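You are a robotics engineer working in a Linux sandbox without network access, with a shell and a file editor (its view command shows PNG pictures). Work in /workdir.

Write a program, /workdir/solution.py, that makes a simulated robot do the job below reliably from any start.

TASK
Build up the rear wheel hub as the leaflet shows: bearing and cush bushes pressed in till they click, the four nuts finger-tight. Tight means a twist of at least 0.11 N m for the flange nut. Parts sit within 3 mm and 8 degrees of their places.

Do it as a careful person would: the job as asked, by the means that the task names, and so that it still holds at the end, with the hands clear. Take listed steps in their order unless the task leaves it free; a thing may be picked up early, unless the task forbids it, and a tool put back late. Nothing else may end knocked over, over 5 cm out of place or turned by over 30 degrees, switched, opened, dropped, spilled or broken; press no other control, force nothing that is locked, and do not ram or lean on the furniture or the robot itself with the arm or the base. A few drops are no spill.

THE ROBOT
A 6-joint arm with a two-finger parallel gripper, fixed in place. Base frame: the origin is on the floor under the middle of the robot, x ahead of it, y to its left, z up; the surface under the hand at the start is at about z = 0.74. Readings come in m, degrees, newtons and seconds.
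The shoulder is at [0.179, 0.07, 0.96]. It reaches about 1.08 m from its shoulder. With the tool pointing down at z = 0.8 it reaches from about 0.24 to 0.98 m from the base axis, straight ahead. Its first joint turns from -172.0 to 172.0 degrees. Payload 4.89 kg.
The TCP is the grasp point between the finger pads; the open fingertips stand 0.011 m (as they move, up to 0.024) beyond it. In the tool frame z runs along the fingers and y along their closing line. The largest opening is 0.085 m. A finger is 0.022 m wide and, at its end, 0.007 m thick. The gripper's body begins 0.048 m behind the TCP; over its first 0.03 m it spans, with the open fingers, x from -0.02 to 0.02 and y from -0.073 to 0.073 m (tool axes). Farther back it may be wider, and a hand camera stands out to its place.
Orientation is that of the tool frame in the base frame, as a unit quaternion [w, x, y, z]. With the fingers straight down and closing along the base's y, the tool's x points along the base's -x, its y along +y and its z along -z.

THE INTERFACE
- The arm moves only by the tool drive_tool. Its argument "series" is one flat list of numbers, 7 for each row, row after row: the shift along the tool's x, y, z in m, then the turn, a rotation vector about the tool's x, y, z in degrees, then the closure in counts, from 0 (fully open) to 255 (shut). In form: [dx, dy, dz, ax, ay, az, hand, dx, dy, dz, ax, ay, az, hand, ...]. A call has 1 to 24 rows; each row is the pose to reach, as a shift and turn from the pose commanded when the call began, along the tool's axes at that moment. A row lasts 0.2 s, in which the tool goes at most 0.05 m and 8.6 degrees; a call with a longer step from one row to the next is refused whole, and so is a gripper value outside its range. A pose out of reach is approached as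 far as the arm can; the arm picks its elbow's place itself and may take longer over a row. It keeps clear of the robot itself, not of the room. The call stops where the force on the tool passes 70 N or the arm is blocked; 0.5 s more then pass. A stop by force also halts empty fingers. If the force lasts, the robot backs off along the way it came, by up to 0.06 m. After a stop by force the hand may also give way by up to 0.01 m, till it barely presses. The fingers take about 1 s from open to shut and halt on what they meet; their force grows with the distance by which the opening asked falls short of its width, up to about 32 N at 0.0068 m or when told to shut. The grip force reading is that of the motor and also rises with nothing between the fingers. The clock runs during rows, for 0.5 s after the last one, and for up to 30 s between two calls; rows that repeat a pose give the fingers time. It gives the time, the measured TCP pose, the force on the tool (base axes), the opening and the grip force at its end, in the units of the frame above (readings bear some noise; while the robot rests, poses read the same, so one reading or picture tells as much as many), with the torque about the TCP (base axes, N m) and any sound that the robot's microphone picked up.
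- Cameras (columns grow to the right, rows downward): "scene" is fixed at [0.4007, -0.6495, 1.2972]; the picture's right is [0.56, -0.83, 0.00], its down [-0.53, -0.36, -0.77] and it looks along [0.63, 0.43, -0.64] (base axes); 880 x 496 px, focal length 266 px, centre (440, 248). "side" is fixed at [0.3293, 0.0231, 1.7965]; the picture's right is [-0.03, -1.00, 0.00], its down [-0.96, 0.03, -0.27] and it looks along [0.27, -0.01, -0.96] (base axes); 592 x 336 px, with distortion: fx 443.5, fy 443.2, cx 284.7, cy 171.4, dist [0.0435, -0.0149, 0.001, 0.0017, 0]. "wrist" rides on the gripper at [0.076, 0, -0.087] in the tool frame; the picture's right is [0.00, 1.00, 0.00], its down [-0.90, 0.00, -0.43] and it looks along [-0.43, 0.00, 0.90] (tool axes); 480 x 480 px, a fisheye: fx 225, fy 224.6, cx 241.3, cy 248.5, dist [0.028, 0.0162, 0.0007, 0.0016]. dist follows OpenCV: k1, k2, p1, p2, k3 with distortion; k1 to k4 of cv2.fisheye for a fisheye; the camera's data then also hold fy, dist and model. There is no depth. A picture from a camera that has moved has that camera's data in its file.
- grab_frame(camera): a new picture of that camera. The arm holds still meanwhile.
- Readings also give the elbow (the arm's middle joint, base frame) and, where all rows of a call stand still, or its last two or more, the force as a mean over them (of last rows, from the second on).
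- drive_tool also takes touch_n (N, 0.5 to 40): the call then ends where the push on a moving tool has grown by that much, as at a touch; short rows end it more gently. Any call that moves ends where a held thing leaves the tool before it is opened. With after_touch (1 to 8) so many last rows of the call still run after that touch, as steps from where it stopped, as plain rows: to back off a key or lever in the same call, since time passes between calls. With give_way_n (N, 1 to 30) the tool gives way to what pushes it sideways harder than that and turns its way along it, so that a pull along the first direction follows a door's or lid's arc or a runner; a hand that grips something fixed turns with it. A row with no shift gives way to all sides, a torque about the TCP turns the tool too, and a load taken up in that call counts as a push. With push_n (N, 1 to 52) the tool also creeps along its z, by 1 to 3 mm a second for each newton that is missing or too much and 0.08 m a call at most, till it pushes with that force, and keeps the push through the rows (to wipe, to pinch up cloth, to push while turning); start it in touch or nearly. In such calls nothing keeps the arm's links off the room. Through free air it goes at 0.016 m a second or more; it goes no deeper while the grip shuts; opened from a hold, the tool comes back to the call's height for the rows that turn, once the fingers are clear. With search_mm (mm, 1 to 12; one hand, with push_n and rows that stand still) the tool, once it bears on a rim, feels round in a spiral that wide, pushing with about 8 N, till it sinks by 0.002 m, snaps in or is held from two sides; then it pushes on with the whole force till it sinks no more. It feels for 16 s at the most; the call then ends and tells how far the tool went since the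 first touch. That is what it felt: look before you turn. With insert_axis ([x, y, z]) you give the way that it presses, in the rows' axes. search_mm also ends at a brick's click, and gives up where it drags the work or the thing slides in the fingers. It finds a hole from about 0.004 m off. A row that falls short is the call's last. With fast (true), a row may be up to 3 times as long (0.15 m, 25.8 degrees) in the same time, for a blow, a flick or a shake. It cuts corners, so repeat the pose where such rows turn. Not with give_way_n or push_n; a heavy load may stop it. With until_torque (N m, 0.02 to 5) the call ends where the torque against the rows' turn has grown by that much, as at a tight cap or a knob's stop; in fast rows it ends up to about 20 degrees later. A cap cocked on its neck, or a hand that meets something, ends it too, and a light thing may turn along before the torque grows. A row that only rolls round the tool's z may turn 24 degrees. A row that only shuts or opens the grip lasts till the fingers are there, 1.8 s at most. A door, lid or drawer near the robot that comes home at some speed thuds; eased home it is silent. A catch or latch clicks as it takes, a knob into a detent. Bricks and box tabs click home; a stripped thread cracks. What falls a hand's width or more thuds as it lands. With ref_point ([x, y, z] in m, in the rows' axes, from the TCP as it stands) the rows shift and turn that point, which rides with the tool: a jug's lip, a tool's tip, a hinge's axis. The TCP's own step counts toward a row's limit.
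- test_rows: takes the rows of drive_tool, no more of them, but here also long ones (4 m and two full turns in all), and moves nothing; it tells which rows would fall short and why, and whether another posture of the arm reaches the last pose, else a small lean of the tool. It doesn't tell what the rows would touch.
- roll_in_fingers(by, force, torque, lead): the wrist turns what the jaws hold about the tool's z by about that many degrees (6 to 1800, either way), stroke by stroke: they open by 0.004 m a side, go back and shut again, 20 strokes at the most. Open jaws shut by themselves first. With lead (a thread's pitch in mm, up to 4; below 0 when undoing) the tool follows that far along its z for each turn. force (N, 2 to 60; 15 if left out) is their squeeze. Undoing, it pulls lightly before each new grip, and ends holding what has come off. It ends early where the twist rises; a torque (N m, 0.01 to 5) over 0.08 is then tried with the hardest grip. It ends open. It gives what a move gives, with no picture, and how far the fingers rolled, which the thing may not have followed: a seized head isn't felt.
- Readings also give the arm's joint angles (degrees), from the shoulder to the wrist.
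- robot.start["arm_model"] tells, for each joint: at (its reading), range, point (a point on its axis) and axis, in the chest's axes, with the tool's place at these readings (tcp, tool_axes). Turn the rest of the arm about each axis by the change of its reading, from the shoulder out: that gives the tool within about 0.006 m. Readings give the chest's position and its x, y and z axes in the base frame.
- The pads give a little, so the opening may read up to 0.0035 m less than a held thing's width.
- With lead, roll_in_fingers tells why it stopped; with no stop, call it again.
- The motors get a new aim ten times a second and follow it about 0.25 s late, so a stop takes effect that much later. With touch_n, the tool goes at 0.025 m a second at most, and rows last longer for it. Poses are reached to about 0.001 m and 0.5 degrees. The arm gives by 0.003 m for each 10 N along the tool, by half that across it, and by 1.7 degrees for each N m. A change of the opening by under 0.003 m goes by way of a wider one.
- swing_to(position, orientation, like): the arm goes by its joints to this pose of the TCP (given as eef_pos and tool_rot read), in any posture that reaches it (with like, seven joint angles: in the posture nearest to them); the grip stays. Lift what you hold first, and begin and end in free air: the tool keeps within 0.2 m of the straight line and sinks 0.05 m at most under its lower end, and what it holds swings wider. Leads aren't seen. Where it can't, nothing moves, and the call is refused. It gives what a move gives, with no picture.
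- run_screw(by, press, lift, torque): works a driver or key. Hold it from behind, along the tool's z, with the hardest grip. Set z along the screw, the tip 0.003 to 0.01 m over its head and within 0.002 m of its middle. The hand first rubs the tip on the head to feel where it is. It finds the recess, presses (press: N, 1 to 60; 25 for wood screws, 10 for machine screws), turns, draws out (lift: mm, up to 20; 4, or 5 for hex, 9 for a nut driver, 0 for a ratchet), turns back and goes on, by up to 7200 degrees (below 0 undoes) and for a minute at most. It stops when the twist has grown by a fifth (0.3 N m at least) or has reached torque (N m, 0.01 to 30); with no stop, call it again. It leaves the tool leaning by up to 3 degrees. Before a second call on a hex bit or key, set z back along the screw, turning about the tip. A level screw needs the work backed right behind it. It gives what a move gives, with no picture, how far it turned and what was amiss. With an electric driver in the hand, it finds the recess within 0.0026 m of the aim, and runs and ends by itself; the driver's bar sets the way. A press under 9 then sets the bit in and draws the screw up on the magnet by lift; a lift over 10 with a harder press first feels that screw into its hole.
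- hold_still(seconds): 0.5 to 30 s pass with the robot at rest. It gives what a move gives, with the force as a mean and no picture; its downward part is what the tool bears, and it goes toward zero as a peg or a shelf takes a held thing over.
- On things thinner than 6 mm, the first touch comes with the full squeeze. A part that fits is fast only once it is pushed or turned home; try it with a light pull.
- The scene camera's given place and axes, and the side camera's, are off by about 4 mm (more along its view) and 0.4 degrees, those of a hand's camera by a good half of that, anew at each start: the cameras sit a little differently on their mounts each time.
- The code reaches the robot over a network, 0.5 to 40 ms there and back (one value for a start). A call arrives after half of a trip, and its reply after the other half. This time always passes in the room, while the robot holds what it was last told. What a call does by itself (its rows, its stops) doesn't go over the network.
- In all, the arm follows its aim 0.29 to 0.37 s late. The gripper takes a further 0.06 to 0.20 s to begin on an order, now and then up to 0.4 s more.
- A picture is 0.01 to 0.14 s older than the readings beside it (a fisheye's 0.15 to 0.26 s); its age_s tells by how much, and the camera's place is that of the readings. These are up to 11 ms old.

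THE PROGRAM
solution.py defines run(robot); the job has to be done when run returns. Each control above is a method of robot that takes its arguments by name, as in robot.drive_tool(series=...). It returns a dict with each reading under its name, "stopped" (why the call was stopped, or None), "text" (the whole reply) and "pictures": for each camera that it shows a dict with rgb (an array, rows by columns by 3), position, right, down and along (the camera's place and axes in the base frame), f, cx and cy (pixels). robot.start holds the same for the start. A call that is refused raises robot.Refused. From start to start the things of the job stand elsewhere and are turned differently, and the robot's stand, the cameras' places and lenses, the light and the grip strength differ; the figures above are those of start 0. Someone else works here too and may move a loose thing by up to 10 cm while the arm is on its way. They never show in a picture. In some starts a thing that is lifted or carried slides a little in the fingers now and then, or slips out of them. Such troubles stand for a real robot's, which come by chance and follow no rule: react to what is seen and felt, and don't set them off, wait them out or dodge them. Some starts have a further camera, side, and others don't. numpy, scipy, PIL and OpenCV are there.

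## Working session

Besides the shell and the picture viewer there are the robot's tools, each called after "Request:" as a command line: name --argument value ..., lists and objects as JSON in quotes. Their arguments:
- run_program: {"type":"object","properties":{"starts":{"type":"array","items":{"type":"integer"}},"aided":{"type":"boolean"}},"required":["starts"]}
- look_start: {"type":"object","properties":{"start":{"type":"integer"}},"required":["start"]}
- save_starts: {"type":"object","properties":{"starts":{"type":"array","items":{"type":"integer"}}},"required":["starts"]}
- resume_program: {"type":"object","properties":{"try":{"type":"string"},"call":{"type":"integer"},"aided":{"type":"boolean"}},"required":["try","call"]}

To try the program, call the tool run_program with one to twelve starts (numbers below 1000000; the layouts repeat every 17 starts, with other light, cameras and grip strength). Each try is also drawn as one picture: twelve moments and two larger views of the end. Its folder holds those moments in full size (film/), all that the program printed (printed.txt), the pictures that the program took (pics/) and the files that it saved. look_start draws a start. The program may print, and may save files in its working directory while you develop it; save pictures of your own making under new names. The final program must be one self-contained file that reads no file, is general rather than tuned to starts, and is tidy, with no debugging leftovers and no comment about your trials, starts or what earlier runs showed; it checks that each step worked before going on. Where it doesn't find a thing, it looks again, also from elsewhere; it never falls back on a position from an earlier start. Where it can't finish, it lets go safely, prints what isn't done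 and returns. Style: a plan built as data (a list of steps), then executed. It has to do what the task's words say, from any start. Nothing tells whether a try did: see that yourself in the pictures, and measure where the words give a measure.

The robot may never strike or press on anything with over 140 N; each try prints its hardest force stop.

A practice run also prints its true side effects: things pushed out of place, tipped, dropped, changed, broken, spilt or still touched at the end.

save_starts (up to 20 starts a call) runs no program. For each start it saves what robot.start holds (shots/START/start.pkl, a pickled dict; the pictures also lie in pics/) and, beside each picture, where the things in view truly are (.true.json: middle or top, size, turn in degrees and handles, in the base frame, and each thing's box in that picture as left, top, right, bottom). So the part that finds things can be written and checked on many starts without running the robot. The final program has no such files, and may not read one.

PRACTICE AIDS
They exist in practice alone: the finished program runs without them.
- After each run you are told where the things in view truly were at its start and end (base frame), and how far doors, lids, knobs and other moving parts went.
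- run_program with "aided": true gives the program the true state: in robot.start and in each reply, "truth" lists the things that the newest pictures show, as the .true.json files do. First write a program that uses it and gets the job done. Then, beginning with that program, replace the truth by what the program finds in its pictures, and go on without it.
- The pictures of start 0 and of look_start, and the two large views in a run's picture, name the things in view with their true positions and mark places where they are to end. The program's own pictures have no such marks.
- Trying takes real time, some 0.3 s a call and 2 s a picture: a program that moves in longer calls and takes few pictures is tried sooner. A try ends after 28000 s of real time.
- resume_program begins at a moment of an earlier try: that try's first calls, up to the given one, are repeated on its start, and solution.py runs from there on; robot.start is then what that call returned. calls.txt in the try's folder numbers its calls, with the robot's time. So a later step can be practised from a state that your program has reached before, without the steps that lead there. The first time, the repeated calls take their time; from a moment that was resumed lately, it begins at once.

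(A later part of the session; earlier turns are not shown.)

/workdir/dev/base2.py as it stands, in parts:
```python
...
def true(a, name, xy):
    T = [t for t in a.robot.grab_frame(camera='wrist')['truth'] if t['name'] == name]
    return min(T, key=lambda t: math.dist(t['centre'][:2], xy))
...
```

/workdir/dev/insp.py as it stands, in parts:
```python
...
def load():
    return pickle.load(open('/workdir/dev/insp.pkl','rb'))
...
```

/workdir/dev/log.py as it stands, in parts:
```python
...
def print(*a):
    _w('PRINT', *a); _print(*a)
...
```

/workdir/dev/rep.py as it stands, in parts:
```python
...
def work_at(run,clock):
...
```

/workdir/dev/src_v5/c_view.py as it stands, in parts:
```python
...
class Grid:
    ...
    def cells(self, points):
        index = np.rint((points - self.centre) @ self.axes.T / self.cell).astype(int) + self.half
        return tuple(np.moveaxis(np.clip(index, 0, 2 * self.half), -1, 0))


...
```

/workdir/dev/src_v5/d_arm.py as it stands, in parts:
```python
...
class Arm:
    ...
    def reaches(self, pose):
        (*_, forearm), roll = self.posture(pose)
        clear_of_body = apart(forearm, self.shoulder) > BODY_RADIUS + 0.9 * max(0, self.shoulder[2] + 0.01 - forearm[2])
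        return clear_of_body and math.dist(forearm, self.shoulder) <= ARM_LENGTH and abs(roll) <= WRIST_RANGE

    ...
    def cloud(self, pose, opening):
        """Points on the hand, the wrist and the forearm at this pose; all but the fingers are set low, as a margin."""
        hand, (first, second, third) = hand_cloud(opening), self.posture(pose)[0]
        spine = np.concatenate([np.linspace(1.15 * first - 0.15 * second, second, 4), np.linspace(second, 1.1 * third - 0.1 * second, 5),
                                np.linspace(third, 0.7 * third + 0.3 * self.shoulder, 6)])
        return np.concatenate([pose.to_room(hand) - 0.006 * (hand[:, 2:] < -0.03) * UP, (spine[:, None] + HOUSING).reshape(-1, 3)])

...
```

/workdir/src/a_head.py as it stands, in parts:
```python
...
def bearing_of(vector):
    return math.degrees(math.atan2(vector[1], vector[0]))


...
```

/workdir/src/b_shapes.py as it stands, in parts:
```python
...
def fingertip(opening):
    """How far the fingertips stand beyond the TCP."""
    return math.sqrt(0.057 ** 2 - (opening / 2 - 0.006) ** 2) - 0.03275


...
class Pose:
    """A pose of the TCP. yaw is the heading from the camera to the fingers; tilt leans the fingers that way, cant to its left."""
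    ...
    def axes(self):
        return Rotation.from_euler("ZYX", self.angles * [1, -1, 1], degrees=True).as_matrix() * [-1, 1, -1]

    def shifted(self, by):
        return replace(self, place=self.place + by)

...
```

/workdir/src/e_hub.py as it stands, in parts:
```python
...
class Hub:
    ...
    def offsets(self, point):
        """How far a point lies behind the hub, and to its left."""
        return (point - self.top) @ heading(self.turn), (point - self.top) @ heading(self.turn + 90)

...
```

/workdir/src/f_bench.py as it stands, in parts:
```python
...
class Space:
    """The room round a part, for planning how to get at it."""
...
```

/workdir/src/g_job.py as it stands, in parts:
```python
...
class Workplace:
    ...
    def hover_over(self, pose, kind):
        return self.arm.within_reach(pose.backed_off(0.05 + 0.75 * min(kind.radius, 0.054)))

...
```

```bash
cd /workdir; cat src/h_steps*; cat dev/log.py dev/rep.py dev/x5.py dev/sum2.py dev/ed.py
```

```text
# ---------------------------------------------------------------- fitting parts

TRIES, RUN_DOWN, FINGER_TIGHT = 14, 2130, 0.19


@dataclass(frozen=True)
class Fitting:
    """A part and its place: so far from the hub's axis, that way from the hub's turn; heights count from the hub's top."""
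    name: str
    kind: Kind
    finish: Callable
    mouth: float      # where the part's foot meets what it goes into
    entered: float    # where the foot is safely in
    lowest: float     # how far the hand brings the foot down
    seated: float     # the part's top when it is home
    spread: float = 0.0
    way: float = 0.0

    def point(self, hub, height):
        return hub.top + self.spread * heading(hub.turn + self.way) + height * UP

    def face(self, hub, side=1):
        """Where the part's top can be felt when it is home."""
        return self.point(hub, self.seated) + side * self.kind.face * heading(hub.turn + 90)

    def carry_out(self, work):
        work.earlier = work.earlier or work.look_round_hub()
        if not (work.astray and track_down(work, self)):
            work.fetch(self.kind)
            insert(work, self)
        self.finish(work, self)
        work.hub.columns += self.kind.columns(self.point(work.hub, self.seated - self.kind.height), work.hub.turn)
        work.astray, work.earlier, work.failures = False, None, []


@dataclass(frozen=True)
class Chore:
    """A step that prepares the work or makes sure of it."""
    name: str
    carry_out: Callable


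def locate_hub(work):
    work.hub = measure_hub(work.arm, find_hub(work.arm))


def stand_clear(work):
    work.arm.set_opening(0.085)
    work.travel(Pose(work.hub.spot(-0.1, 0, 0.25), work.hub.turn))


def track_down(work, step):
    """Looks for a part that has left the hand. Tells whether it is in its place; from elsewhere it is brought to the table."""
    hub, kind, place = work.hub, step.kind, step.point(work.hub, step.seated)
    left_there = apart(work.arm.place, place) < 0.02
    views = work.look_round_hub()
    work.survey()
    found = list(newcomers(work.earlier, views, kind, hub))
    stray = next((part for part in found if not work.on_map(part)), None)
    if apart(stray.spot, place) < 0.005 and len(work.failed_yaws(stray)) % 3 == 0 if stray else left_there and not found:
        work.travel(Pose(step.face(hub) + 0.07 * UP, hub.turn))
        if -0.0015 < press(work, step.face(hub), 2) < min(step.entered + kind.height - step.seated, 0.0125):
            work.note_failure(Part(kind, place))
            return True
    if stray:
        work.bench.add_stray(stray)
        with work.working_at(stray):
            *_, deed = work.plan_access(stray)
            deed()
        if work.astray:
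            raise Trouble("the fallen part has only been shifted")
    return False


def insert(work, step):
    """Brings the part that is held over its place and lowers it in; if it meets the rim, it is tried a little aside."""
    arm, hub, held = work.arm, work.hub, work.held
    yaw = hub.turn - wrap(held.turn, 90) * held.kind.square
    force, pace = (2, 0.0005) if held.kind is NUT else (5, 0.0015)

    def foot_height():
        return (held.part_at(arm.pose).spot - hub.top)[2]

    work.travel(held.pose_for(step.point(hub, step.mouth + 0.012), yaw))
    for aside in (0, 0.0008, -0.0008):
        work.check_slide()
        LOG("inhand", work, step)
        arm.settle(held.pose_for(step.point(hub, step.mouth + 0.003) + aside * heading(yaw), yaw))
        for share in (1, 1, 1.6):
            arm.feel((step.lowest - foot_height()) * UP, share * force, pace)
            LOG("lowered", work, step, foot_height())
            work.check_hold()
            if foot_height() < step.entered:
                return
        arm.move(held.pose_for(step.point(hub, step.mouth + 0.012), yaw), step=0.005)
    raise Trouble("it does not go in")


def press(work, point, force, yaw=None):
    """Presses with shut fingers on something whose top should be at this point; returns how much higher it is."""
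    arm = work.arm
    pose = Pose(point + fingertip(0) * UP, arm.pose.yaw if yaw is None else yaw)
    arm.set_opening(0)
    arm.move(Pose(at_height(pose.place, max(arm.place[2], pose.place[2] + 0.02)), pose.yaw))
    arm.grip(0)
    arm.feel(pose.place - arm.place - 0.012 * UP, force, 0.002)
    excess = arm.place[2] - pose.place[2]
    arm.move(pose.shifted(0.035 * UP))
    LOG("top", work, force, excess)
    return excess


def press_home(work, step, forces, clicked=lambda: True):
    """Lets the part go and presses it, harder each time, till its top is where it belongs."""
    if work.held:
        work.let_go()
    for force in forces:
        excess = press(work, step.face(work.hub), force)
        if excess < -0.0015:
            raise Trouble("it is not at its place")
        if excess < 0.0012 and clicked():
            return
    raise Trouble("it does not go home")


def drop_in(work, step):
    press_home(work, step, (4, 12, 25))


def lay_on(work, step):
    """For a part with an open middle, which is felt on either side."""
    drop_in(work, step)
    if abs(press(work, step.face(work.hub, -1), 4)) > 0.0015:
        raise Trouble("it does not lie flat")


def press_in(work, step):
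    arm = work.arm
    enough = min(arm.clicks, work.catches) + 1
    press_home(work, step, (12, 25, 38), lambda: arm.clicks >= enough)
    work.catches += 1


def roll(arm, by, pace=23.9, **options):
    """Rolls the hand, by at most the pace in each row; returns how far it got."""
    before, angles = arm.wrist, np.linspace(0, by, int(abs(by) / pace) + 2)[1:]
    arm.drive([(0, 0, 0, 0, 0, angle) for angle in angles], **options)
    return arm.wrist - before


def regrip(arm, top, opening):
    """Lets go of the nut whose top is at this point, rolls back, and takes it by its flats with the hand's axis on its own."""
    to_flats = 30 * (arm.opening > 0.0138)
    arm.grip(0.024)
    roll(arm, -to_flats - 60 * ((arm.wrist - to_flats + 165) // 60))
    aim = goal = Pose(top + (fingertip(NUT.width) - NUT.depth) * UP, arm.pose.yaw)
    for _ in range(3):
        arm.settle(aim)
        LOG("centre", None, np.round(1000 * (arm.place - goal.place), 1))
        if np.abs(goal.place - arm.place)[:2].max() < 0.00055:
            break
        aim = aim.shifted(0.7 * (goal.place - arm.place))
    arm.grip(opening)
    if arm.opening < 0.012:
        raise Trouble("it has come off its stud")


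def run_down(arm, home, left):
    """Spins the nut down by so many degrees, in a light grip that yields; tells whether it ran freely so far."""
    for _ in range(10):
        regrip(arm, home + THREAD_PITCH * (left + 50) / 360 * UP, 0.0115)
        left -= roll(arm, min(left, 160 - arm.wrist), 13.6, give_way_n=1, until_torque=0.3)
        LOG("spun", None, left, arm.reading["contact_force"], arm.reading["torque"], arm.opening)
        if left < 60 or arm.twist > FINGER_TIGHT:
            break
    return left < 60


def tighten(arm, home):
    """Turns the nut on in small steps till the twist is enough; tells whether it is."""
    for count in range(40):
        if not count or arm.wrist > 155:
            regrip(arm, home, 0)
            arm.drive([np.zeros(6)] * 4, give_way_n=1)
        by = roll(arm, min(np.clip((FINGER_TIGHT + 0.01 - arm.twist) / 0.011, 3, 15), 160 - arm.wrist), until_torque=0.3)
        LOG("twist", None, by, arm.reading["contact_force"], arm.twist, arm.opening, "STOP" * (arm.twist >= FINGER_TIGHT))
        if arm.twist >= FINGER_TIGHT:
            return True
    return False


def screw_on(work, step):
    arm, home = work.arm, step.point(work.hub, step.seated)
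    left = RUN_DOWN if work.held else np.clip(360 * press(work, home, 2) / THREAD_PITCH - 120, 1, RUN_DOWN)
    work.held = None
    ran_freely, tight = run_down(arm, home, left), tighten(arm, home)
    arm.grip(0.024)
    arm.move(arm.pose.backed_off(0.035))
    if not tight:
        raise Trouble("it does not get tight")
    if not ran_freely and press(work, home, 2) > 0.001:
        raise Stuck("it has jammed on its stud")


def reseat_bushes(work):
    """Work on the carrier can unlatch a bush: presses over each till all have clicked and none lets go any more."""
    arm, hub = work.arm, work.hub
    for force in (10, 10, 15, 22, 30):
        if arm.clicks >= work.catches and not arm.popped:
            return
        arm.popped = False
        for way in (180, 270, 0, 90):
            point, yaw = hub.top + 0.033 * heading(hub.turn + way) + 0.016 * UP, hub.turn + 90 * (way % 180 == 0)
            arm.set_opening(0)
            arm.move(Pose(at_height(arm.place, point[2] + 0.06), arm.pose.yaw), Pose(point + 0.06 * UP, yaw))
            press(work, point, force, yaw)
    if arm.clicks < work.catches:
        print("Not sure: a cush bush was heard to let go, and not to click again.")


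PLAN = [
    Chore("finding the hub", locate_hub),
    Fitting("distance tube", TUBE, drop_in, -0.012, -0.02, -0.029, -0.012),
    Fitting("bearing", BEARING, press_in, 0, -0.0035, -0.005, 0),
    *[Fitting(f"cush bush {count + 1}", BUSH, press_in, 0, -0.006, -0.0105, 0.002, POCKET_RING, 90 * count) for count in range(4)],
    Fitting("sprocket carrier", CARRIER, drop_in, 0.002, -0.014, -0.02, 0.022),
    Fitting("sprocket", SPROCKET, lay_on, 0.0255, 0.024, 0.017, 0.016),
    *[Fitting(f"flange nut {count + 1}", NUT, screw_on, 0.0255, 0.0245, 0.02, 0.028, STUD_RING, way)
      for count, way in enumerate((45, 225, 135, 315))],
    Chore("bushes home under the nuts", reseat_bushes),
    Fitting("axle collar", COLLAR, drop_in, 0.0215, 0.016, 0.011, 0.034),
    Chore("bushes home at the end", reseat_bushes),
]


def persist(work, step):
    """Carries a step out, with fresh tries after troubles and after pictures that make no sense."""
    for _ in range(TRIES):
        try:
            return step.carry_out(work)
        except (Trouble, ValueError, cv2.error) as trouble:
            print(f"{step.name}: {trouble}")
            LOG("trouble", work)
            work.recover()
    raise Stuck("too many tries have failed")


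def run(robot):
    work, left = Workplace(robot), list(PLAN)
    LOG("begin", work)
    try:
        while left:
            persist(work, left[0])
            left.pop(0)
    except Stuck as reason:
        print(f"Stopped at {left[0].name}: {reason}. Not done: {', '.join(step.name for step in left)}.")
    if work.hub and not work.held:
        with suppress(Stuck):
            persist(work, Chore("standing clear", stand_clear))
    LOG("end", work)


# ---- development log
import pickle, sys, traceback
np.set_printoptions(precision=4, suppress=True, linewidth=200)
_NAMES = {'distance tube': TUBE, 'wheel bearing': BEARING, 'cush bush': BUSH, 'flange nut': NUT, 'axle collar': COLLAR, 'sprocket carrier': CARRIER, 'bright drive sprocket': SPROCKET}
_S = dict(log=None, shots=[], truth=[], n=0)
_print = print
def _w(*a):
    if _S['log'] is None: _S['log'] = open('log.txt', 'w')
    _print(*[round(float(x), 4 if abs(x) < 0.1 else 2) if isinstance(x, (float, np.floating)) else x for x in a], file=_S['log'], flush=True)
def print(*a):
    _w('PRINT', *a); _print(*a)
def _mm(v): return (np.asarray(v) * 1000).round(1).tolist()
_call = Arm.call
def _logged(self, control, **k):
    r = _call(self, control, **k)
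    _S['n'] += 1
    if self.reading.get('heard'): _w('      heard', self.reading['heard'], 'at', self.reading['clock'])
    if r and 'left the tool' in r and _S.get('work'): _drop(_S['work'])
    if r and 'as much as was ask' not in r: _w('      stop:', r[:90], 'at', self.reading['clock'], _mm(self.place))
    return r
Arm.call = _logged
def _look(self):
    r = self.robot.grab_frame(camera='wrist')
    _S['n'] += 1
    _S['truth'] = r.get('truth', [])
    _S['pic'] = r['pictures']['wrist']
    return View(r['pictures']['wrist'], self.pose, self.opening, self.mount)
Arm.look = _look
def _true(p, kind=None):
    T = [t for t in _S['truth'] if t['name'] in _NAMES and (kind is None or _NAMES[t['name']] is kind)]
    return min(T, key=lambda t: math.dist(t['centre'], p), default=None)
def _keep(tag, work, **k):
    a = work.arm
    _S['shots'].append(dict(tag=tag, pic=_S['pic'], place=a.place, axes=a.axes, yaw=a.pose.yaw, tilt=a.pose.tilt, cant=a.pose.cant, opening=a.opening, mount=a.mount, top=work.hub.top, turn=work.hub.turn, truth=_S['truth'], clock=a.reading['clock'], **k))
    with open('shots.pkl', 'ab') as f: pickle.dump(_S['shots'].pop(), f)
def _drop(work):
    _w('      DROP', work.held and work.held.kind.name, 'offsets', _mm(work.hub.offsets(work.arm.place)), 'height', _mm(work.arm.place[2] - work.hub.table))
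def LOG(tag, work, *a):
    if tag == 'newcomer':
        p, sup, hub = a; T = _true(p.middle)
        return _w('      ', tag, p.kind.name, _mm(hub.offsets(p.middle)), _mm(p.middle[2] - hub.table), 'lean', round(p.lean), 'support', sup, *(['| true', T['name'], _mm(p.middle - T['centre']), T['tilt']] if T and sup > 0.3 else []))
    if work is None: return _w('      ', tag, *a)
    _S['work'] = work
    arm = work.arm; t = '%5.0f #%d %s' % (arm.reading['clock'], _S['n'], tag)
    if tag == 'survey':
        _w(t, 'hub', work.hub.top, work.hub.turn, ' '.join(p.kind.name[-4:] + '_' * (p.lean == 90) for p in work.bench.parts))
    elif tag == 'view':
        _keep(tag, work, height=a[0], columns=list(work.hub.columns))
    elif tag == 'rescue':
        _w(t, 'yaw/tilt/cant', a[0].angles.round(), 'opening', a[1], 'short', _mm(arm.place - a[0].place))
    elif tag == 'inspect':
        part, found, support, n = a
        T = _true((found or part).spot)
        _keep(tag, work, kind=part.kind.name, foot=part.spot, lean=part.lean, pturn=part.turn, n=n)
        _w(t, n, part.kind.name, '->', found and found.kind.name, support, 'yaw/tilt', round(arm.pose.yaw), round(arm.pose.tilt), round(arm.pose.cant), 'at', (found or part).spot[:2], 'turn', found and found.turn, found and found.lean,
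           *(['| true', T['name'], _mm((found or part).spot[:2] - T['centre'][:2]), T['yaw'], T['tilt']] if T else []))
    elif tag == 'took':
        _w(t, work.held.kind.name, 'opening', arm.opening, 'foot', _mm(work.held.middle), work.held.tilt, 'off', _mm(arm.place - a[0].place), 'yaw/tilt', a[0].yaw, a[0].tilt)
    elif tag == 'inhand':
        h = work.held
        foot = h.part_at(arm.pose).spot
        _keep(tag, work, kind=h.kind.name, foot=foot, pturn=arm.pose.yaw + h.turn, hfoot=h.middle)
        T = _true(foot, h.kind)
        _w(t, 'opening', arm.opening, *(['true-thought', _mm((np.array(T['centre']) - foot - (T['size'][2] / 2 if T['tilt'] < 45 else 0) * UP) @ arm.axes), 'turn', wrap(T['yaw'] - arm.pose.yaw - h.turn, 90) * h.kind.square, 'tilt', T['tilt']] if T else []))
    elif tag == 'lowered':
        h = work.held
        _w(t, a[0].name, 'reached', a[1] * 1000, 'off', _mm(h.part_at(arm.pose).spot - a[0].point(work.hub, a[1]))[:2], 'F', arm.reading['contact_force'])
    elif tag in ('bore', 'slide'):
        h = work.held; T = _true(h.part_at(arm.pose).middle, h.kind)
        _keep(tag, work, kind=h.kind.name, middle=h.middle.copy(), value=a[0])
        _w(t, a[0], *(['true', _mm((np.array(T['centre']) - h.part_at(arm.pose).middle) @ arm.axes), 'tilt', T['tilt']] if T else []))
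    elif tag == 'top':
        _w(t, a[0], 'N excess', a[1] * 1000, 'clicks', arm.clicks)
    elif tag == 'stroke':
        r = arm.reading
        _w(t, round(a[1]), _mm(arm.place - a[0].point(work.hub, 0)), 'lean', _mm(arm.axes[:2, 2]), 'F', r['contact_force'], 'T', r['torque'], 'op', r['opening'], 'STOP' if a[2] else '')
    elif tag in ('trouble', 'end') and work.hub:
        if tag == 'trouble' and isinstance(sys.exc_info()[1], (ValueError, cv2.error)): _w('PRINT', traceback.format_exc())
        arm.look(); _keep(tag, work)
        _w(t, 'clicks', arm.clicks, [(x['name'][-4:], x['centre'], x['tilt']) for x in _S['truth'] if x['name'] in _NAMES and (x['tilt'] > 2 or tag == 'end' and apart(x['centre'], work.hub.top) > 0.06)])
    else:
        _w(t, *a)
from insp import *
L.LOG=lambda *a:None
def surveys(run):
    S=[s for s in shots(run,'view') if s['height']==0.28]
    return [S[i:i+7] for i in range(0,len(S)-6,7)]
def work_at(run,clock):
    SS=surveys(run); s0=SS[0][0]; hub=L.Hub(s0['top'],s0['turn'])
    class R: start=pickle.load(open('/workdir/shots/%d/start.pkl'%(int(run.split('start')[1])%17),'rb'))
    w=L.Workplace(R); w.hub=hub
    w.bench=L.Bench(hub,[sview(L,s) for s in SS[0]])
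    last=[S for S in SS if S[-1]['clock']<=clock+1][-1]
    hub.columns=last[0]['columns']
    if last is not SS[0]: w.bench=L.Bench(hub,[sview(L,s) for s in last],w.bench)
    return w
def show(w,part=None,f='/workdir/v/a.png'):
    h=w.bench.heights(part); im=cv2.applyColorMap((np.sqrt(h.clip(0,0.3)/0.3)*255).astype(np.uint8),cv2.COLORMAP_VIRIDIS)
    for p in w.bench.parts:
        r,c=w.bench.grid.cells(p.spot); cv2.circle(im,(int(c),int(r)),2,(0,0,255),-1)
    cv2.imwrite(f,im[::-1,::-1][110:450])

# ---- development: lets parts fall on the way, to practise the recovery
_X = dict(rng=None, armed=False, seen=set())
DROP_SHARE, LATE = 0.4, 0.4
_drive = Arm.drive
def _dropping(self, steps, **options):
    steps = list(steps); work = _S.get('work'); rng = _X['rng']
    if _X['armed'] and work.held and not options and len(steps) > 3 and (len(steps) < 22 or rng.random() < 0.5):
        _X['armed'] = False
        k = int(rng.integers(max(0, len(steps) - 6), len(steps))) if rng.random() < LATE else int(rng.integers(0, len(steps)))
        wide = 255 * (1 - (self.opening + 0.012) / 0.085)
        self.call('drive_tool', series=[float(x) for i, s in enumerate(steps[:k + 2]) for x in (*s, wide if i >= k else 255)])
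        self.grip(self.opening + 0.01); self.call('hold_still', seconds=0.6)
        _w('      FORCED'); _drop(work)
        self.grip(0)
        self.reading['stopped'] = 'forced drop'
        return 'forced drop'
    return _drive(self, steps, **options)
Arm.drive = _dropping
_insert = insert
def insert(work, step):
    if _X['rng'] is None: _X['rng'] = np.random.default_rng(int(work.arm.robot.start['pictures']['wrist']['rgb'].sum()))
    _X['armed'] = step.name not in _X['seen'] and _X['rng'].random() < DROP_SHARE
    _X['seen'].add(step.name)
    try: _insert(work, step)
    finally: _X['armed'] = False
import glob,sys,re
for d in sorted(glob.glob('/workdir/runs/%s*'%sys.argv[1]),key=lambda d:int(d.split('start')[1])):
    L=open(d+'/log.txt').read().splitlines(); n=int(d.split('start')[1])
    if len(sys.argv)>2 and str(n) not in sys.argv[2:]: continue
    print('==',n,'layout',n%17,'|',L[-1][:150])
    for i,l in enumerate(L):
        l=l.strip()
        if 'forced drop' in l or 'While freeing' in l and 'slipped' in l: continue
        if l.startswith('newcomer') and float(l.split('support ')[1].split()[0])<0.4: continue
        m=re.search(r'inspect \d .* -> (.*?) (\d\.\d+|0) .* (\d+) \| true (.*?) \[(.*?)\] \S+ (\d+)',l)
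        bad=m and (m[1][-4:]!=m[4][-4:] or (m[3]=='90')!=(60<int(m[6])<120) or max(abs(float(x)) for x in m[5].split(','))>1.6)
        if bad or re.search(r'PRINT|DROP|drag |stop:|crack|newcomer|rescue',l): print('  ',i+1,re.sub(r'yaw/tilt\S* |offsets |  +','',l)[:170])
def sub(p,a,b):
    p='/workdir/src/'+p if '/' not in p else p
    s=open(p).read(); assert s.count(a)==1,(p,a[:60],s.count(a)); open(p,'w').write(s.replace(a,b))
def cut(p,a,b,new):
    p='/workdir/src/'+p if '/' not in p else p
    s=open(p).read(); i=s.index(a); j=s.index(b,i) if b else len(s); open(p,'w').write(s[:i]+new+s[j:])
```

```bash
cd /workdir; ls runs | tail -14; python3 dev/sum2.py 047 26 | tail -50
```

```text
046_start17
046_start18
047_start18
047_start19
047_start20
047_start21
047_start22
047_start23
047_start24
047_start25
047_start26
047_start27
047_start28
047_start29
   115 newcomer sprocket [1.5, 69.2] 79.6 lean 56 support 1.55 | true bright drive sprocket [-2.2, -5.5, 15.6] 60
   117 968 #466 rescue [-90.56.-3.] opening 0.065 short [-0.6, 1.1, 1.6]
   118 PRINT sprocket: the fallen sprocket could not be lifted
   122 newcomer sprocket [20.1, 67.2] 73.4 lean 42 support 1.33 | true bright drive sprocket [-0.7, -7.5, 10.3] 57
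   124 1036 #495 rescue [-90.40. -14.] opening 0.065 short [1.4, 4.2, 5.0]
   125 PRINT sprocket: the fallen sprocket could not be lifted
   129 newcomer sprocket [35.0, 70.6] 68.4 lean 40 support 1.08 | true bright drive sprocket [-4.7, -6.1, 8.4] 52
   131 1112 #524 rescue [-15.1. -40.] opening 0.065 short [0.8, 0.4, -1.0]
   132 PRINT sprocket: the fallen sprocket could not be lifted
   136 newcomer sprocket [66.9, 137.8] 19.0 lean 8 support 1.31 | true bright drive sprocket [-1.9, -1.9, 5.0] 9
   138 1195 #554 rescue [50. -4. -7.] opening 0.065 short [-0.2, 0.2, -0.6]
   139 DROP None [29.7, 170.1] height 46.4
   140 stop: stopped in row 9: the held thing left the tool; the commanded pose is now the measured one at 1199.7 [689.9, 100.4, 786.4]
   141 PRINT sprocket: the fallen sprocket could not be lifted
   145 newcomer sprocket [65.9, 128.9] 19.7 lean 8 support 1.32 | true bright drive sprocket [-0.8, -0.8, 4.7] 9
   147 1274 #585 rescue [-85.8.0.] opening 0.065 short [-1.1, -0.1, 0.6]
   148 PRINT sprocket: the fallen sprocket could not be lifted
   152 newcomer sprocket [83.9, 125.5] 21.0 lean 8 support 1.46 | true bright drive sprocket [-1.8, -1.2, 5.9] 9
   154 1354 #615 rescue [49. -6. -5.] opening 0.065 short [0.3, 0.1, 1.1]
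   155 PRINT sprocket: the fallen sprocket could not be lifted
   159 newcomer sprocket [75.0, 128.0] 19.1 lean 8 support 1.37 | true bright drive sprocket [-2.8, -1.7, 4.1] 9
   161 1431 #645 rescue [-10.3.-7.] opening 0.065 short [-0.0, 0.9, -0.5]
   162 PRINT sprocket: the fallen sprocket could not be lifted
   166 newcomer sprocket [76.7, 133.8] 18.8 lean 7 support 1.35 | true bright drive sprocket [-2.0, -1.9, 4.8] 9
   168 1514 #675 rescue [110.-7.1.] opening 0.065 short [-0.6, 0.2, -0.8]
   170 DROP sprocket [21.6, -69.4] height 191.9
   171 stop: stopped in row 19: the held thing left the tool; the commanded pose is now the measured on at 1525.0 [681.9, -139.1, 931.9]
   172 PRINT sprocket: the arm was stopped: stopped in row 19: the held thing left the tool; the commanded pose is now the measured one
   177 newcomer sprocket [57.0, -154.3] 7.5 lean 4 support 1.32 | true bright drive sprocket [-0.7, 2.0, 4.4] 0
   187 PRINT flange nut 1: the hand cannot get at the flange nut
   192 PRINT flange nut 1: the hand cannot get at the flange nut
   223 PRINT flange nut 2: the hand cannot get at the flange nut
   228 1996 #868 drag Pose(place=array([ 0.808 , -0.0653,0.777 ]), yaw=-124.58109184250138, tilt=9.400607950331846e-16, cant=14.999999999999998) [0.0.07 0.] [ 0.0003 -0.0001 -0.
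   230 2014 #875 inspect 2 flange nut -> distance tube 0.0808 -4 0 0 at [0.8104 0.0037] turn 0.0 0 | true flange nut [3.4, 66.7] 111.0 0
   231 PRINT flange nut 2: the flange nut is not where it was seen
   242 DROP flange nut [-24.2, -69.5] height 189.4
   248 newcomer flange nut [-6.1, -140.0] 6.2 lean 90 support 0.87 | true flange nut [0.2, 0.3, 0.2] 0
   310 DROP flange nut [30.6, -29.8] height 189.2
   316 newcomer flange nut [33.4, -13.3] 108.8 lean 87 support 1.34 | true flange nut [-0.3, -0.1, -1.2] 0
   318 2580 #1133 rescue [-82.0.0.] opening 0.033 short [0.6, 1.2, -0.2]
   319 PRINT flange nut 4: the fallen flange nut could not be lifted
   323 newcomer flange nut [33.6, -13.5] 107.9 lean 76 support 1.41 | true flange nut [-1.2, 0.8, -2.1] 0
   325 2657 #1163 rescue [98.0.0.] opening 0.035 short [0.2, 0.0, 0.2]
   326 PRINT flange nut 4: the fallen flange nut could not be lifted
   330 newcomer flange nut [33.5, -13.5] 108.4 lean 59 support 1.39 | true flange nut [-0.2, 0.8, -1.7] 0
   332 2736 #1193 rescue [-127.0.0.] opening 0.034 short [0.6, 1.1, 0.8]
   334 DROP flange nut [-0.1, -192.1] height 86.6
   335 stop: stopped in row 21: the held thing left the tool; the commanded pose is now the measured on at 2746.4 [660.2, -261.8, 826.6]
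   336 PRINT flange nut 4: the arm was stopped: stopped in row 21: the held thing left the tool; the commanded pose is now the measured one
   341 newcomer flange nut [-0.4, -194.2] 6.5 lean 85 support 1.44 | true flange nut [-0.2, 1.1, 0.5] 0
```

```bash
cd /workdir; sed -n 180,236p runs/047_start26/log.txt | cut -c1-220; cat > dev/t32.py <<'E'
from rep import *
import math
w=work_at('047_start26',1700)
for p in w.bench.parts: print(p.kind.name,np.round(np.array(w.hub.offsets(p.spot))*1000),p.lean)
print(w.hub.top,w.hub.turn,[(np.round(c[0]-w.hub.top,3),c[1]) for c in w.hub.columns if c[1]>0.03])
p=min(w.bench.parts,key=lambda p:math.dist(w.hub.offsets(p.spot),(0.146,0.005)))
p.lean=0
sp=L.Space(w.bench,p)
k=p.kind
line=p.spot+(k.height-k.depth)*L.UP
for tilt in (0,-15,15,-30,30):
  out=[]
  for yaw in L.bearing_of(line)+np.arange(-180,181,16):
    pose=L.Pose(line,yaw,tilt); pose=pose.shifted(pose.axes@[0,0,-L.fingertip(k.width)])
    r=w.arm.reaches(pose)
    hov=w.hover_over(pose,k)
    s=''
    for each in (pose,hov):
        c=w.arm.cloud(each,k.width+0.014); h=c[:,2]-sp.table; m=sp.margins[0][sp.grid.cells(c)]
        bad=h<=m
        if bad.any():
            i=np.argmax(m-h); s+=' %d/%d:%s h%d<%d'%(i,len(c),np.round(np.array(w.hub.offsets(c[i]))*1000).astype(int),h[i]*1000,m[i]*1000)
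    print(tilt,round(yaw-w.hub.turn),r,s)
E
cd dev; python3 t32.py 2>&1 | head -70
```

```text
 1609 #712 bore -0.0002 true [0.4, 0.7, -0.0] tilt 0
 1609 #712 took sprocket opening 0.0522 foot [-0.1, -46.7, 18.4] 0.0 off [0.2, -0.1, -0.0] yaw/tilt 57.01 0
 1615 #715 slide 0.0004 true [0.6, -0.3, -0.3] tilt 0
 1615 #715 inhand opening 0.0522 true-thought [0.6, -0.3, -0.3] turn 0.0022 tilt 0
 1618 #717 lowered sprocket reached 21.18 off [-0.2, -0.2] F [0.5, -1.5, -5.0]
 1628 #723 top 4 N excess 0.1 clicks 5
 1636 #727 top 4 N excess 0.0 clicks 5
PRINT flange nut 1: the hand cannot get at the flange nut
 1649 #735 trouble clicks 5 [('bush', [0.697, -0.07, 0.818], 180)]
       sprocket 0.25
 1682 #752 survey hub [ 0.6602 -0.0697  0.828 ] 0.0064  nut ring ring  nut  nut  nut llar
 1710 #756 inspect 2 axle collar -> axle collar 1.0 yaw/tilt 9 0 0 at [ 0.808  -0.1548] turn 0.0 0 | true axle collar [-0.0, 0.2] -175.0 0
PRINT flange nut 1: the hand cannot get at the flange nut
 1710 #756 trouble clicks 5 [('bush', [0.697, -0.07, 0.818], 180)]
       sprocket 0.19
 1744 #773 survey hub [ 0.6602 -0.0697  0.828 ] 0.0064  nut ring ring  nut llar  nut  nut  nut llar
 1772 #777 inspect 2 flange nut -> flange nut 0.98 yaw/tilt -90 0 0 at [ 0.4999 -0.2063] turn 0.0 0 | true flange nut [-0.1, 0.7] 51.0 0
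 1778 #782 bore 0.0 true [-0.7, 0.4, -0.0] tilt 1
 1778 #782 took flange nut opening 0.013 foot [-0.3, 0.0, 23.5] 0.0 off [-0.3, 0.4, -0.2] yaw/tilt -90.42 0
 1784 #785 slide -0.0012 true [-0.5, -0.6, -0.4] tilt 1
 1784 #785 inhand opening 0.013 true-thought [-0.5, -0.6, -0.4] turn -0.0 tilt 1
 1788 #787 lowered flange nut 1 reached 23.8 off [-0.1, -0.3] F [0.0, 0.2, 0.0]
       centre [0.3 0.5 0.1]
       spun 1834.4 [0.3, 1.0, -1.4] [0.01, -0.01, 0.01] 0.0127
       centre [ 0.2 -0.2  0.3]
       spun 1534.6 [-0.2, 0.5, -0.7] [0.0, -0.01, 0.03] 0.0133
       centre [ 0.1 -0.1  0.2]
       spun 1234.6 [0.0, 0.3, 1.2] [0.03, -0.01, 0.02] 0.013
       centre [-0.1 -0.1  0.1]
       spun 934.8 [0.0, 0.2, 0.5] [0.0, 0.01, 0.02] 0.0126
       centre [ 0.4 -0.4  0.2]
       spun 634.6 [0.0, 0.4, -0.6] [0.0, 0.02, 0.0] 0.013
       centre [0.3 0.1 0. ]
       spun 334.5 [-0.3, -0.4, -0.4] [0.0, -0.03, 0.01] 0.0128
       centre [ 0.1 -0.1  0.3]
       spun 34.7 [-1.2, 0.8, 0.5] [0.02, 0.0, 0.04] 0.0129
       centre [-0.   0.1 -0.2]
       twist 14.7 [-0.9, 0.2, -0.3] 0.03 0.0128 
       twist 15.1 [0.0, -0.4, 0.2] 0.02 0.0128 
       twist 14.9 [-0.1, -0.3, -0.4] 0.01 0.0128 
       twist 15.2 [-0.6, -0.4, -0.1] 0.03 0.0128 
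       twist 14.6 [0.1, 0.1, -1.0] 0.11 0.0131 
       twist 8.1 [0.5, 1.0, 0.4] 0.23 0.0131 STOP
PRINT flange nut 2: the hand cannot get at the flange nut
 1905 #843 trouble clicks 5 [('bush', [0.697, -0.07, 0.818], 180)]
       sprocket 0.19
 1941 #860 survey hub [ 0.6602 -0.0697  0.828 ] 0.0064 ring ring  nut  nut  nut llar
 1981 #865 inspect 2 flange nut -> flange nut 1.0 yaw/tilt -124 0 15 at [ 0.8071 -0.0647] turn 0.0 0 | true flange nut [0.1, 0.3] 110.0 0
 1996 #868 drag Pose(place=array([ 0.808 , -0.0653,  0.777 ]), yaw=-124.58109184250138, tilt=9.400607950331846e-16, cant=14.999999999999998) [0.   0.07 0.  ] [ 0.0003 -0.0001 -0.001 ]
 1999 #869 dragged [0.2, -0.3, 0.6]
 2014 #875 inspect 2 flange nut -> distance tube 0.0808 yaw/tilt -4 0 0 at [0.8104 0.0037] turn 0.0 0 | true flange nut [3.4, 66.7] 111.0 0
PRINT flange nut 2: the flange nut is not where it was seen
 2014 #875 trouble clicks 5 [('bush', [0.697, -0.07, 0.818], 180)]
       sprocket 0.26
 2039 #892 survey hub [ 0.6602 -0.0697  0.828 ] 0.0064 ring ring  nut  nut  nut llar
 2079 #897 inspect 2 flange nut -> flange nut 1.0 yaw/tilt -124 0 15 at [ 0.8072 -0.0628] turn 0.0 0 | true flange nut [0.2, 0.2] 111.0 0
 2093 #902 took flange nut opening 0.0127 foot [1.2, 0.0, 23.9] 8.0 off [-0.4, 0.0, 0.1] yaw/tilt -40.45 8
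flange nut [-160. -136.] 0
bearing [ -11. -524.] 0
bearing [ -11. -445.] 0
flange nut [ 38. 214.] 0
flange nut [ 97. 245.] 0
flange nut [146.   5.] 180
axle collar [149. -85.] 0
[ 0.6602 -0.0697  0.828 ] 0.006407025261342789 [(array([ 0.   ,  0.   , -0.028]), 0.069), (array([0., 0., 0.]), 0.056), (array([0.   , 0.   , 0.011]), 0.054), (array([0.   , 0.   , 0.016]), 0.073)]
0 -185 True  1324/1939:[239  15] h99<204 1324/1939:[239  15] h156<204
0 -169 True  1419/1939:[248   8] h123<228 1419/1939:[248   8] h180<228
0 -153 True  1329/1939:[236  32] h99<187 1329/1939:[236  32] h156<187
0 -137 True  1329/1939:[225  56] h99<152
0 -121 True  279/1939:[214 -12] h81<123
0 -105 True  279/1939:[216   8] h81<135
0 -89 True  243/1939:[214 -13] h81<123
0 -73 True  243/1939:[216   6] h81<129
0 -57 True  243/1939:[213  25] h81<123
0 -41 True  202/1939:[201  40] h72<88
0 -25 True  1131/1939:[208  -1] h99<106
0 -9 True  1131/1939:[208  16] h99<112
0 7 True  1125/1939:[207  -7] h99<106
0 23 True  1125/1939:[208  10] h99<112
0 39 True  523/1939:[204 -34] h81<94
0 55 True  523/1939:[213 -16] h81<117
0 71 True  523/1939:[216   3] h81<129
0 87 True  532/1939:[214  12] h81<129
0 103 True  550/1939:[214  11] h81<129
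0 119 True  559/1939:[214  21] h81<129
0 135 True  1324/1939:[224 -47] h99<152
0 151 True  1324/1939:[235 -24] h99<187 1324/1939:[235 -24] h156<187
0 167 False  1324/1939:[240   2] h99<199 1324/1939:[240   2] h156<199
-15 -185 True  1125/1939:[65 32] h81<106
-15 -169 True  1125/1939:[61  8] h81<106
-15 -153 True  1125/1939:[ 63 -15] h81<106
-15 -137 True  523/1939:[71 26] h73<106
-15 -121 True  482/1939:[74  5] h65<106
-15 -105 True  523/1939:[ 71 -17] h73<106
-15 -89 True  243/1939:[214 -34] h73<123
-15 -73 True  243/1939:[222 -14] h73<146 243/1939:[227 -28] h128<158
-15 -57 True  243/1939:[224   8] h73<158 243/1939:[233  -4] h128<175
-15 -41 True  243/1939:[221  30] h73<141 243/1939:[232  20] h128<181
-15 -25 True  1131/1939:[230 -11] h81<170 1131/1939:[243 -17] h135<210
-15 -9 True  1131/1939:[231  13] h81<181 1131/1939:[246  10] h135<222
-15 7 True  1125/1939:[231  -4] h81<175 1125/1939:[246  -2] h135<216
-15 23 True  1125/1939:[230  20] h81<175 1125/1939:[244  26] h135<210
-15 39 True  523/1939:[220 -21] h73<141 523/1939:[231 -11] h128<175
-15 55 True  523/1939:[224   1] h73<152 523/1939:[233  13] h128<181
-15 71 True  482/1939:[217  21] h65<141 523/1939:[227  36] h128<164
-15 87 True  523/1939:[215  43] h73<123 523/1939:[216  57] h128<129
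-15 103 True  514/1939:[207  20] h75<106
-15 119 True  202/1939:[74  7] h65<106
-15 135 True  243/1939:[ 70 -14] h73<106
-15 151 True  1131/1939:[64 27] h81<106
-15 167 False  1127/1939:[67 30] h81<106
15 -185 True  1354/1939:[267  13] h79<280 1324/1939:[277  12] h127<282
15 -169 True  1358/1939:[265  19] h79<280 1324/1939:[270  48] h127<282
15 -153 True  1419/1939:[268  49] h93<280 1329/1939:[269  50] h127<280
15 -137 True  1389/1939:[248  78] h86<228 1419/1939:[262  91] h148<263
15 -121 True  944/1939:[226   8] h83<164 279/1939:[232  19] h128<181
15 -105 True  279/1939:[221  28] h73<146 279/1939:[225  42] h128<152
15 -89 True  243/1939:[213   9] h84<129
15 -73 True  559/1939:[70 24] h73<106
15 -57 True  514/1939:[74  2] h65<106
15 -41 True  559/1939:[ 72 -19] h73<106
15 -25 True  1324/1939:[35 37] h72<106
15 -9 True  1328/1939:[34 32] h72<116
15 7 True  1354/1939:[ 30 -27] h79<116
15 23 True  1328/1939:[ 37 -31] h72<116
15 39 True  1329/1939:[ 47 -55] h72<106
15 55 True  234/1939:[74 10] h65<106
```

```bash
cd /workdir; grep -n "inspect\|survey" runs/047_start26/log.txt | head -30 | cut -c1-200; python3 - <<'E'
import json,glob,numpy as np,math
for n in range(17):
    T={}
    for f in glob.glob(f'/workdir/shots/{n}/pics/*.true.json'):
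        d=json.load(open(f))
        d=d if isinstance(d,list) else d.get('things',d)
        for t in d: T[(t['name'],tuple(np.round(t['centre'],2)))]=t
    hub=[t for t in T.values() if 'hub' in t['name'] and 'leaf' not in t['name']]
    if n==9: 
        for t in T.values(): print(t)
E
```

```text
3:   80 #53 survey hub [ 0.6602 -0.0697  0.828 ] 0.0064 rier cket tube  nut ring bush bush ring ring bush  nut  nut  nut llar bush
4:  102 #57 inspect 2 distance tube -> distance tube 0.97 yaw/tilt -89 0 0 at [ 0.4789 -0.3555] turn 0.0 0 | true distance tube [-0.1, 0.5] -106.0 0
13:  158 #93 survey hub [ 0.6602 -0.0697  0.828 ] 0.0064 rier cket  nut ring bush bush ring ring bush  nut  nut llar  nut bush
18:  232 #116 survey hub [ 0.6602 -0.0697  0.828 ] 0.0064 rier cket  nut ring tube_ bush bush ring ring bush  nut  nut bush  nut llar bush
19:  272 #121 inspect 2 distance tube -> distance tube 0.99 yaw/tilt -29 0 0 at [ 0.5357 -0.3147] turn -29.51 90 | true distance tube [-0.3, 0.3] -120.0 90
21:  306 #135 inspect 2 distance tube -> distance tube 0.95 yaw/tilt -26 0 0 at [ 0.5462 -0.3177] turn 0.0 0 | true distance tube [0.2, 0.3] -80.0 0
28:  355 #163 inspect 2 bearing -> bearing 0.87 yaw/tilt 66 0 0 at [ 0.5027 -0.0136] turn 0.0 0 | true wheel bearing [-0.3, 0.4] 63.0 0
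36:  402 #191 inspect 2 cush bush -> cush bush 0.91 yaw/tilt 0 0 0 at [ 0.6418 -0.2401] turn 0.0 0 | true cush bush [-0.2, 0.9] 47.0 0
45:  454 #227 survey hub [ 0.6602 -0.0697  0.828 ] 0.0064 rier cket  nut bush ring bush ring bush  nut  nut llar_ llar  nut bush
48:  495 #231 inspect 2 cush bush -> cush bush 0.88 yaw/tilt -53 0 0 at [ 0.6488 -0.1994] turn 0.0 0 | true cush bush [0.8, 0.6] -52.0 180
56:  545 #259 inspect 2 cush bush -> cush bush 0.93 yaw/tilt 62 0 0 at [ 0.6778 -0.3938] turn 0.0 0 | true cush bush [-0.2, 0.2] -19.0 0
65:  596 #288 inspect 2 cush bush -> cush bush 0.96 yaw/tilt 66 0 0 at [ 0.8149 -0.3962] turn 0.0 0 | true cush bush [-0.1, 0.8] -71.0 0
73:  645 #316 inspect 2 cush bush -> cush bush 0.85 yaw/tilt 60 0 0 at [ 0.5894 -0.4858] turn 0.0 0 | true cush bush [0.4, 0.2] 138.0 0
82:  691 #343 inspect 1 sprocket carrier -> sprocket carrier 0.84 yaw/tilt 0 0 0 at [ 0.7358 -0.2465] turn -3.05 0 | true sprocket carrier [-0.2, 0.5] -93.0 0
92:  746 #379 survey hub [ 0.6602 -0.0697  0.828 ] 0.0064 cket  nut ring ring  nut  nut llar  nut llar
97:  808 #398 inspect 1 sprocket -> sprocket 0.87 yaw/tilt -3 0 0 at [0.5444 0.1372] turn 86.59 0 | true bright drive sprocket [-0.6, 0.2] -93.0 0
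107:  865 #434 survey hub [ 0.6602 -0.0697  0.828 ] 0.0064  nut ring ring  nut  nut llar  nut
114:  938 #463 survey hub [ 0.6602 -0.0697  0.828 ] 0.0064  nut ring ring  nut  nut llar  nut llar
121: 1007 #492 survey hub [ 0.6602 -0.0697  0.828 ] 0.0064  nut ring ring  nut  nut llar  nut llar
128: 1075 #521 survey hub [ 0.6602 -0.0697  0.828 ] 0.0064  nut ring ring  nut  nut llar
135: 1153 #550 survey hub [ 0.6602 -0.0697  0.828 ] 0.0064  nut ring ring llar  nut  nut llar
144: 1240 #582 survey hub [ 0.6602 -0.0697  0.828 ] 0.0064  nut ring ring  nut llar  nut  nut llar
151: 1313 #611 survey hub [ 0.6602 -0.0697  0.828 ] 0.0064  nut ring ring  nut  nut  nut llar
158: 1396 #642 survey hub [ 0.6602 -0.0697  0.828 ] 0.0064  nut ring ring  nut  nut  nut llar
165: 1471 #671 survey hub [ 0.6602 -0.0697  0.828 ] 0.0064  nut ring ring  nut llar llar  nut  nut llar
176: 1565 #704 survey hub [ 0.6602 -0.0697  0.828 ] 0.0064 cket  nut ring ring  nut  nut  nut llar
179: 1602 #707 inspect 1 sprocket -> sprocket 0.96 yaw/tilt 57 -1 0 at [ 0.7185 -0.2252] turn 57.01 0 | true bright drive sprocket [0.5, 0.8] 147.0 0
190: 1682 #752 survey hub [ 0.6602 -0.0697  0.828 ] 0.0064  nut ring ring  nut  nut  nut llar
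191: 1710 #756 inspect 2 axle collar -> axle collar 1.0 yaw/tilt 9 0 0 at [ 0.808  -0.1548] turn 0.0 0 | true axle collar [-0.0, 0.2] -175.0 0
195: 1744 #773 survey hub [ 0.6602 -0.0697  0.828 ] 0.0064  nut ring ring  nut llar  nut  nut  nut llar
{'name': 'distance tube', 'centre': [0.479, -0.356, 0.762], 'size': [0.018, 0.018, 0.045], 'yaw': -106.0, 'tilt': 0, 'foot_top_z': [0.74, 0.785], 'box': [537, 291, 545, 307]}
{'name': 'sprocket carrier', 'centre': [0.736, -0.247, 0.761], 'size': [0.108, 0.108, 0.042], 'yaw': -93.0, 'tilt': 0, 'foot_top_z': [0.74, 0.782], 'box': [432, 273, 467, 298]}
{'name': 'bright drive sprocket', 'centre': [0.545, 0.137, 0.757], 'size': [0.146, 0.146, 0.006], 'yaw': -93.0, 'tilt': 0, 'foot_top_z': [0.754, 0.76], 'box': [384, 379, 455, 445]}
{'name': 'axle collar', 'centre': [0.808, -0.155, 0.75], 'size': [0.02, 0.02, 0.02], 'yaw': -175.0, 'tilt': 0, 'foot_top_z': [0.74, 0.76], 'box': [410, 291, 417, 300]}
{'name': 'wheel bearing', 'centre': [0.503, -0.014, 0.746], 'size': [0.037, 0.037, 0.012], 'yaw': 63.0, 'tilt': 0, 'foot_top_z': [0.74, 0.752], 'box': [466, 367, 481, 383]}
{'name': 'cush bush', 'centre': [0.589, -0.486, 0.752], 'size': [0.022, 0.022, 0.024], 'yaw': 138.0, 'tilt': 0, 'foot_top_z': [0.74, 0.764], 'box': [521, 265, 529, 274]}
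{'name': 'cush bush', 'centre': [0.642, -0.24, 0.752], 'size': [0.022, 0.022, 0.024], 'yaw': 47.0, 'tilt': 0, 'foot_top_z': [0.74, 0.764], 'box': [470, 296, 478, 307]}
{'name': 'cush bush', 'centre': [0.678, -0.394, 0.752], 'size': [0.022, 0.022, 0.024], 'yaw': -19.0, 'tilt': 0, 'foot_top_z': [0.74, 0.764], 'box': [485, 269, 492, 278]}
{'name': 'cush bush', 'centre': [0.815, -0.396, 0.752], 'size': [0.022, 0.022, 0.024], 'yaw': -71.0, 'tilt': 0, 'foot_top_z': [0.74, 0.764], 'box': [452, 255, 459, 264]}
{'name': 'flange nut', 'centre': [0.716, 0.055, 0.746], 'size': [0.018, 0.018, 0.012], 'yaw': -89.0, 'tilt': 0, 'foot_top_z': [0.74, 0.752], 'box': [385, 349, 392, 357]}
{'name': 'flange nut', 'centre': [0.807, -0.065, 0.746], 'size': [0.018, 0.018, 0.012], 'yaw': 110.0, 'tilt': 0, 'foot_top_z': [0.74, 0.752], 'box': [391, 310, 397, 316]}
{'name': 'flange nut', 'centre': [0.7, 0.137, 0.746], 'size': [0.018, 0.018, 0.012], 'yaw': -87.0, 'tilt': 0, 'foot_top_z': [0.74, 0.752], 'box': [366, 373, 373, 382]}
{'name': 'flange nut', 'centre': [0.5, -0.207, 0.746], 'size': [0.018, 0.018, 0.012], 'yaw': 51.0, 'tilt': 0, 'foot_top_z': [0.74, 0.752], 'box': [508, 326, 514, 333]}
```

```bash
cd /workdir; for d in runs/*; do n=${d##*start}; if [ $((n%17)) = 9 ] && [ -f $d/log.txt ]; then echo $d; grep "took flange\|cannot get" $d/log.txt | cut -c1-170; fi; done; python3 - <<'E'
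import json,glob,numpy as np,math
for n in range(17):
    T={}
    for f in glob.glob(f'/workdir/shots/{n}/pics/*.true.json'):
        d=json.load(open(f))
        d=d if isinstance(d,list) else d.get('things',d)
        for t in d: T[(t['name'],tuple(np.round(t['centre'],2)))]=t
    if n==9: print(set(k[0] for k in T))
    for t in T.values():
        if 'leaf' in t['name'] : print(n,t)
E
```

```text
runs/029_start77
PRINT flange nut 1: the hand cannot get at the axle collar
PRINT flange nut 1: the hand cannot get at the axle collar
  504 #282 took flange nut opening 0.013 foot [-0.9, -0.0, 23.8] 0.0 off [0.4, 0.3, 0.1] yaw/tilt -71.62 0
  601 #331 took flange nut opening 0.0147 foot [-0.7, -0.0, 23.6] 0.0 off [0.4, 0.3, -0.1] yaw/tilt -74.39 0
  700 #380 took flange nut opening 0.0128 foot [2.2, -0.0, 23.9] 8.0 off [0.6, -0.3, 0.2] yaw/tilt -40.6 8
  717 #391 took flange nut opening 0.0129 foot [-1.2, -0.0, 24.1] 0.0 off [0.1, 0.3, 0.4] yaw/tilt -4.51 0
  812 #440 took flange nut opening 0.0145 foot [-0.4, -0.0, 24.2] 0.0 off [0.3, 0.2, 0.5] yaw/tilt -72.92 0
runs/037_start77
PRINT flange nut 1: the hand cannot get at the flange nut
PRINT flange nut 1: the hand cannot get at the flange nut
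  436 #247 took flange nut opening 0.0132 foot [-0.2, -0.0, 23.5] 0.0 off [0.3, 0.2, -0.2] yaw/tilt -71.63 0
  457 #262 took flange nut opening 0.0127 foot [-0.5, 0.0, 24.2] 0.0 off [-0.2, -0.2, 0.5] yaw/tilt -17.57 0
  579 #323 took flange nut opening 0.0145 foot [-0.5, -0.0, 23.4] 0.0 off [-0.1, -0.0, -0.3] yaw/tilt 37.56 0
  725 #388 took flange nut opening 0.0127 foot [1.6, -0.0, 23.8] 8.0 off [0.4, 0.3, 0.1] yaw/tilt -40.6 8
  743 #399 took flange nut opening 0.0131 foot [-0.6, -0.0, 24.1] 0.0 off [-0.1, 0.1, 0.4] yaw/tilt -17.69 0
  866 #461 took flange nut opening 0.0147 foot [-0.2, -0.0, 23.6] 0.0 off [0.2, 0.3, -0.1] yaw/tilt 39.02 0
runs/047_start26
PRINT flange nut 1: the hand cannot get at the flange nut
PRINT flange nut 1: the hand cannot get at the flange nut
 1778 #782 took flange nut opening 0.013 foot [-0.3, 0.0, 23.5] 0.0 off [-0.3, 0.4, -0.2] yaw/tilt -90.42 0
PRINT flange nut 2: the hand cannot get at the flange nut
 2093 #902 took flange nut opening 0.0127 foot [1.2, 0.0, 23.9] 8.0 off [-0.4, 0.0, 0.1] yaw/tilt -40.45 8
 2120 #916 took flange nut opening 0.0132 foot [-1.1, -0.0, 23.4] 0.0 off [-0.1, 0.1, -0.3] yaw/tilt -17.54 0
 2211 #957 took flange nut opening 0.0148 foot [-0.3, 0.0, 24.0] 0.0 off [-0.2, -0.4, 0.3] yaw/tilt 42.22 0
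 2351 #1028 took flange nut opening 0.0133 foot [-0.9, -0.0, 23.9] 0.0 off [-0.5, -0.3, 0.2] yaw/tilt 63.72 0
 2496 #1099 took flange nut opening 0.0148 foot [-0.1, -0.0, 23.5] 0.0 off [-0.3, 0.2, -0.2] yaw/tilt 65.08 0
 2827 #1231 took flange nut opening 0.0146 foot [0.1, 0.0, 23.7] 0.0 off [-0.6, 0.0, 0.0] yaw/tilt -89.86 0
{'wheel bearing', 'axle collar', 'distance tube', 'bright drive sprocket', 'cush bush', 'flange nut', 'sprocket carrier'}
16 {'name': 'hub leaflet', 'centre': [0.632, 0.69, 0.873], 'size': [0.42, 0.193, 0.265], 'yaw': -40.0, 'tilt': 0, 'foot_top_z': [0.74, 1.005], 'box': [12, 300, 421, 496]}
```

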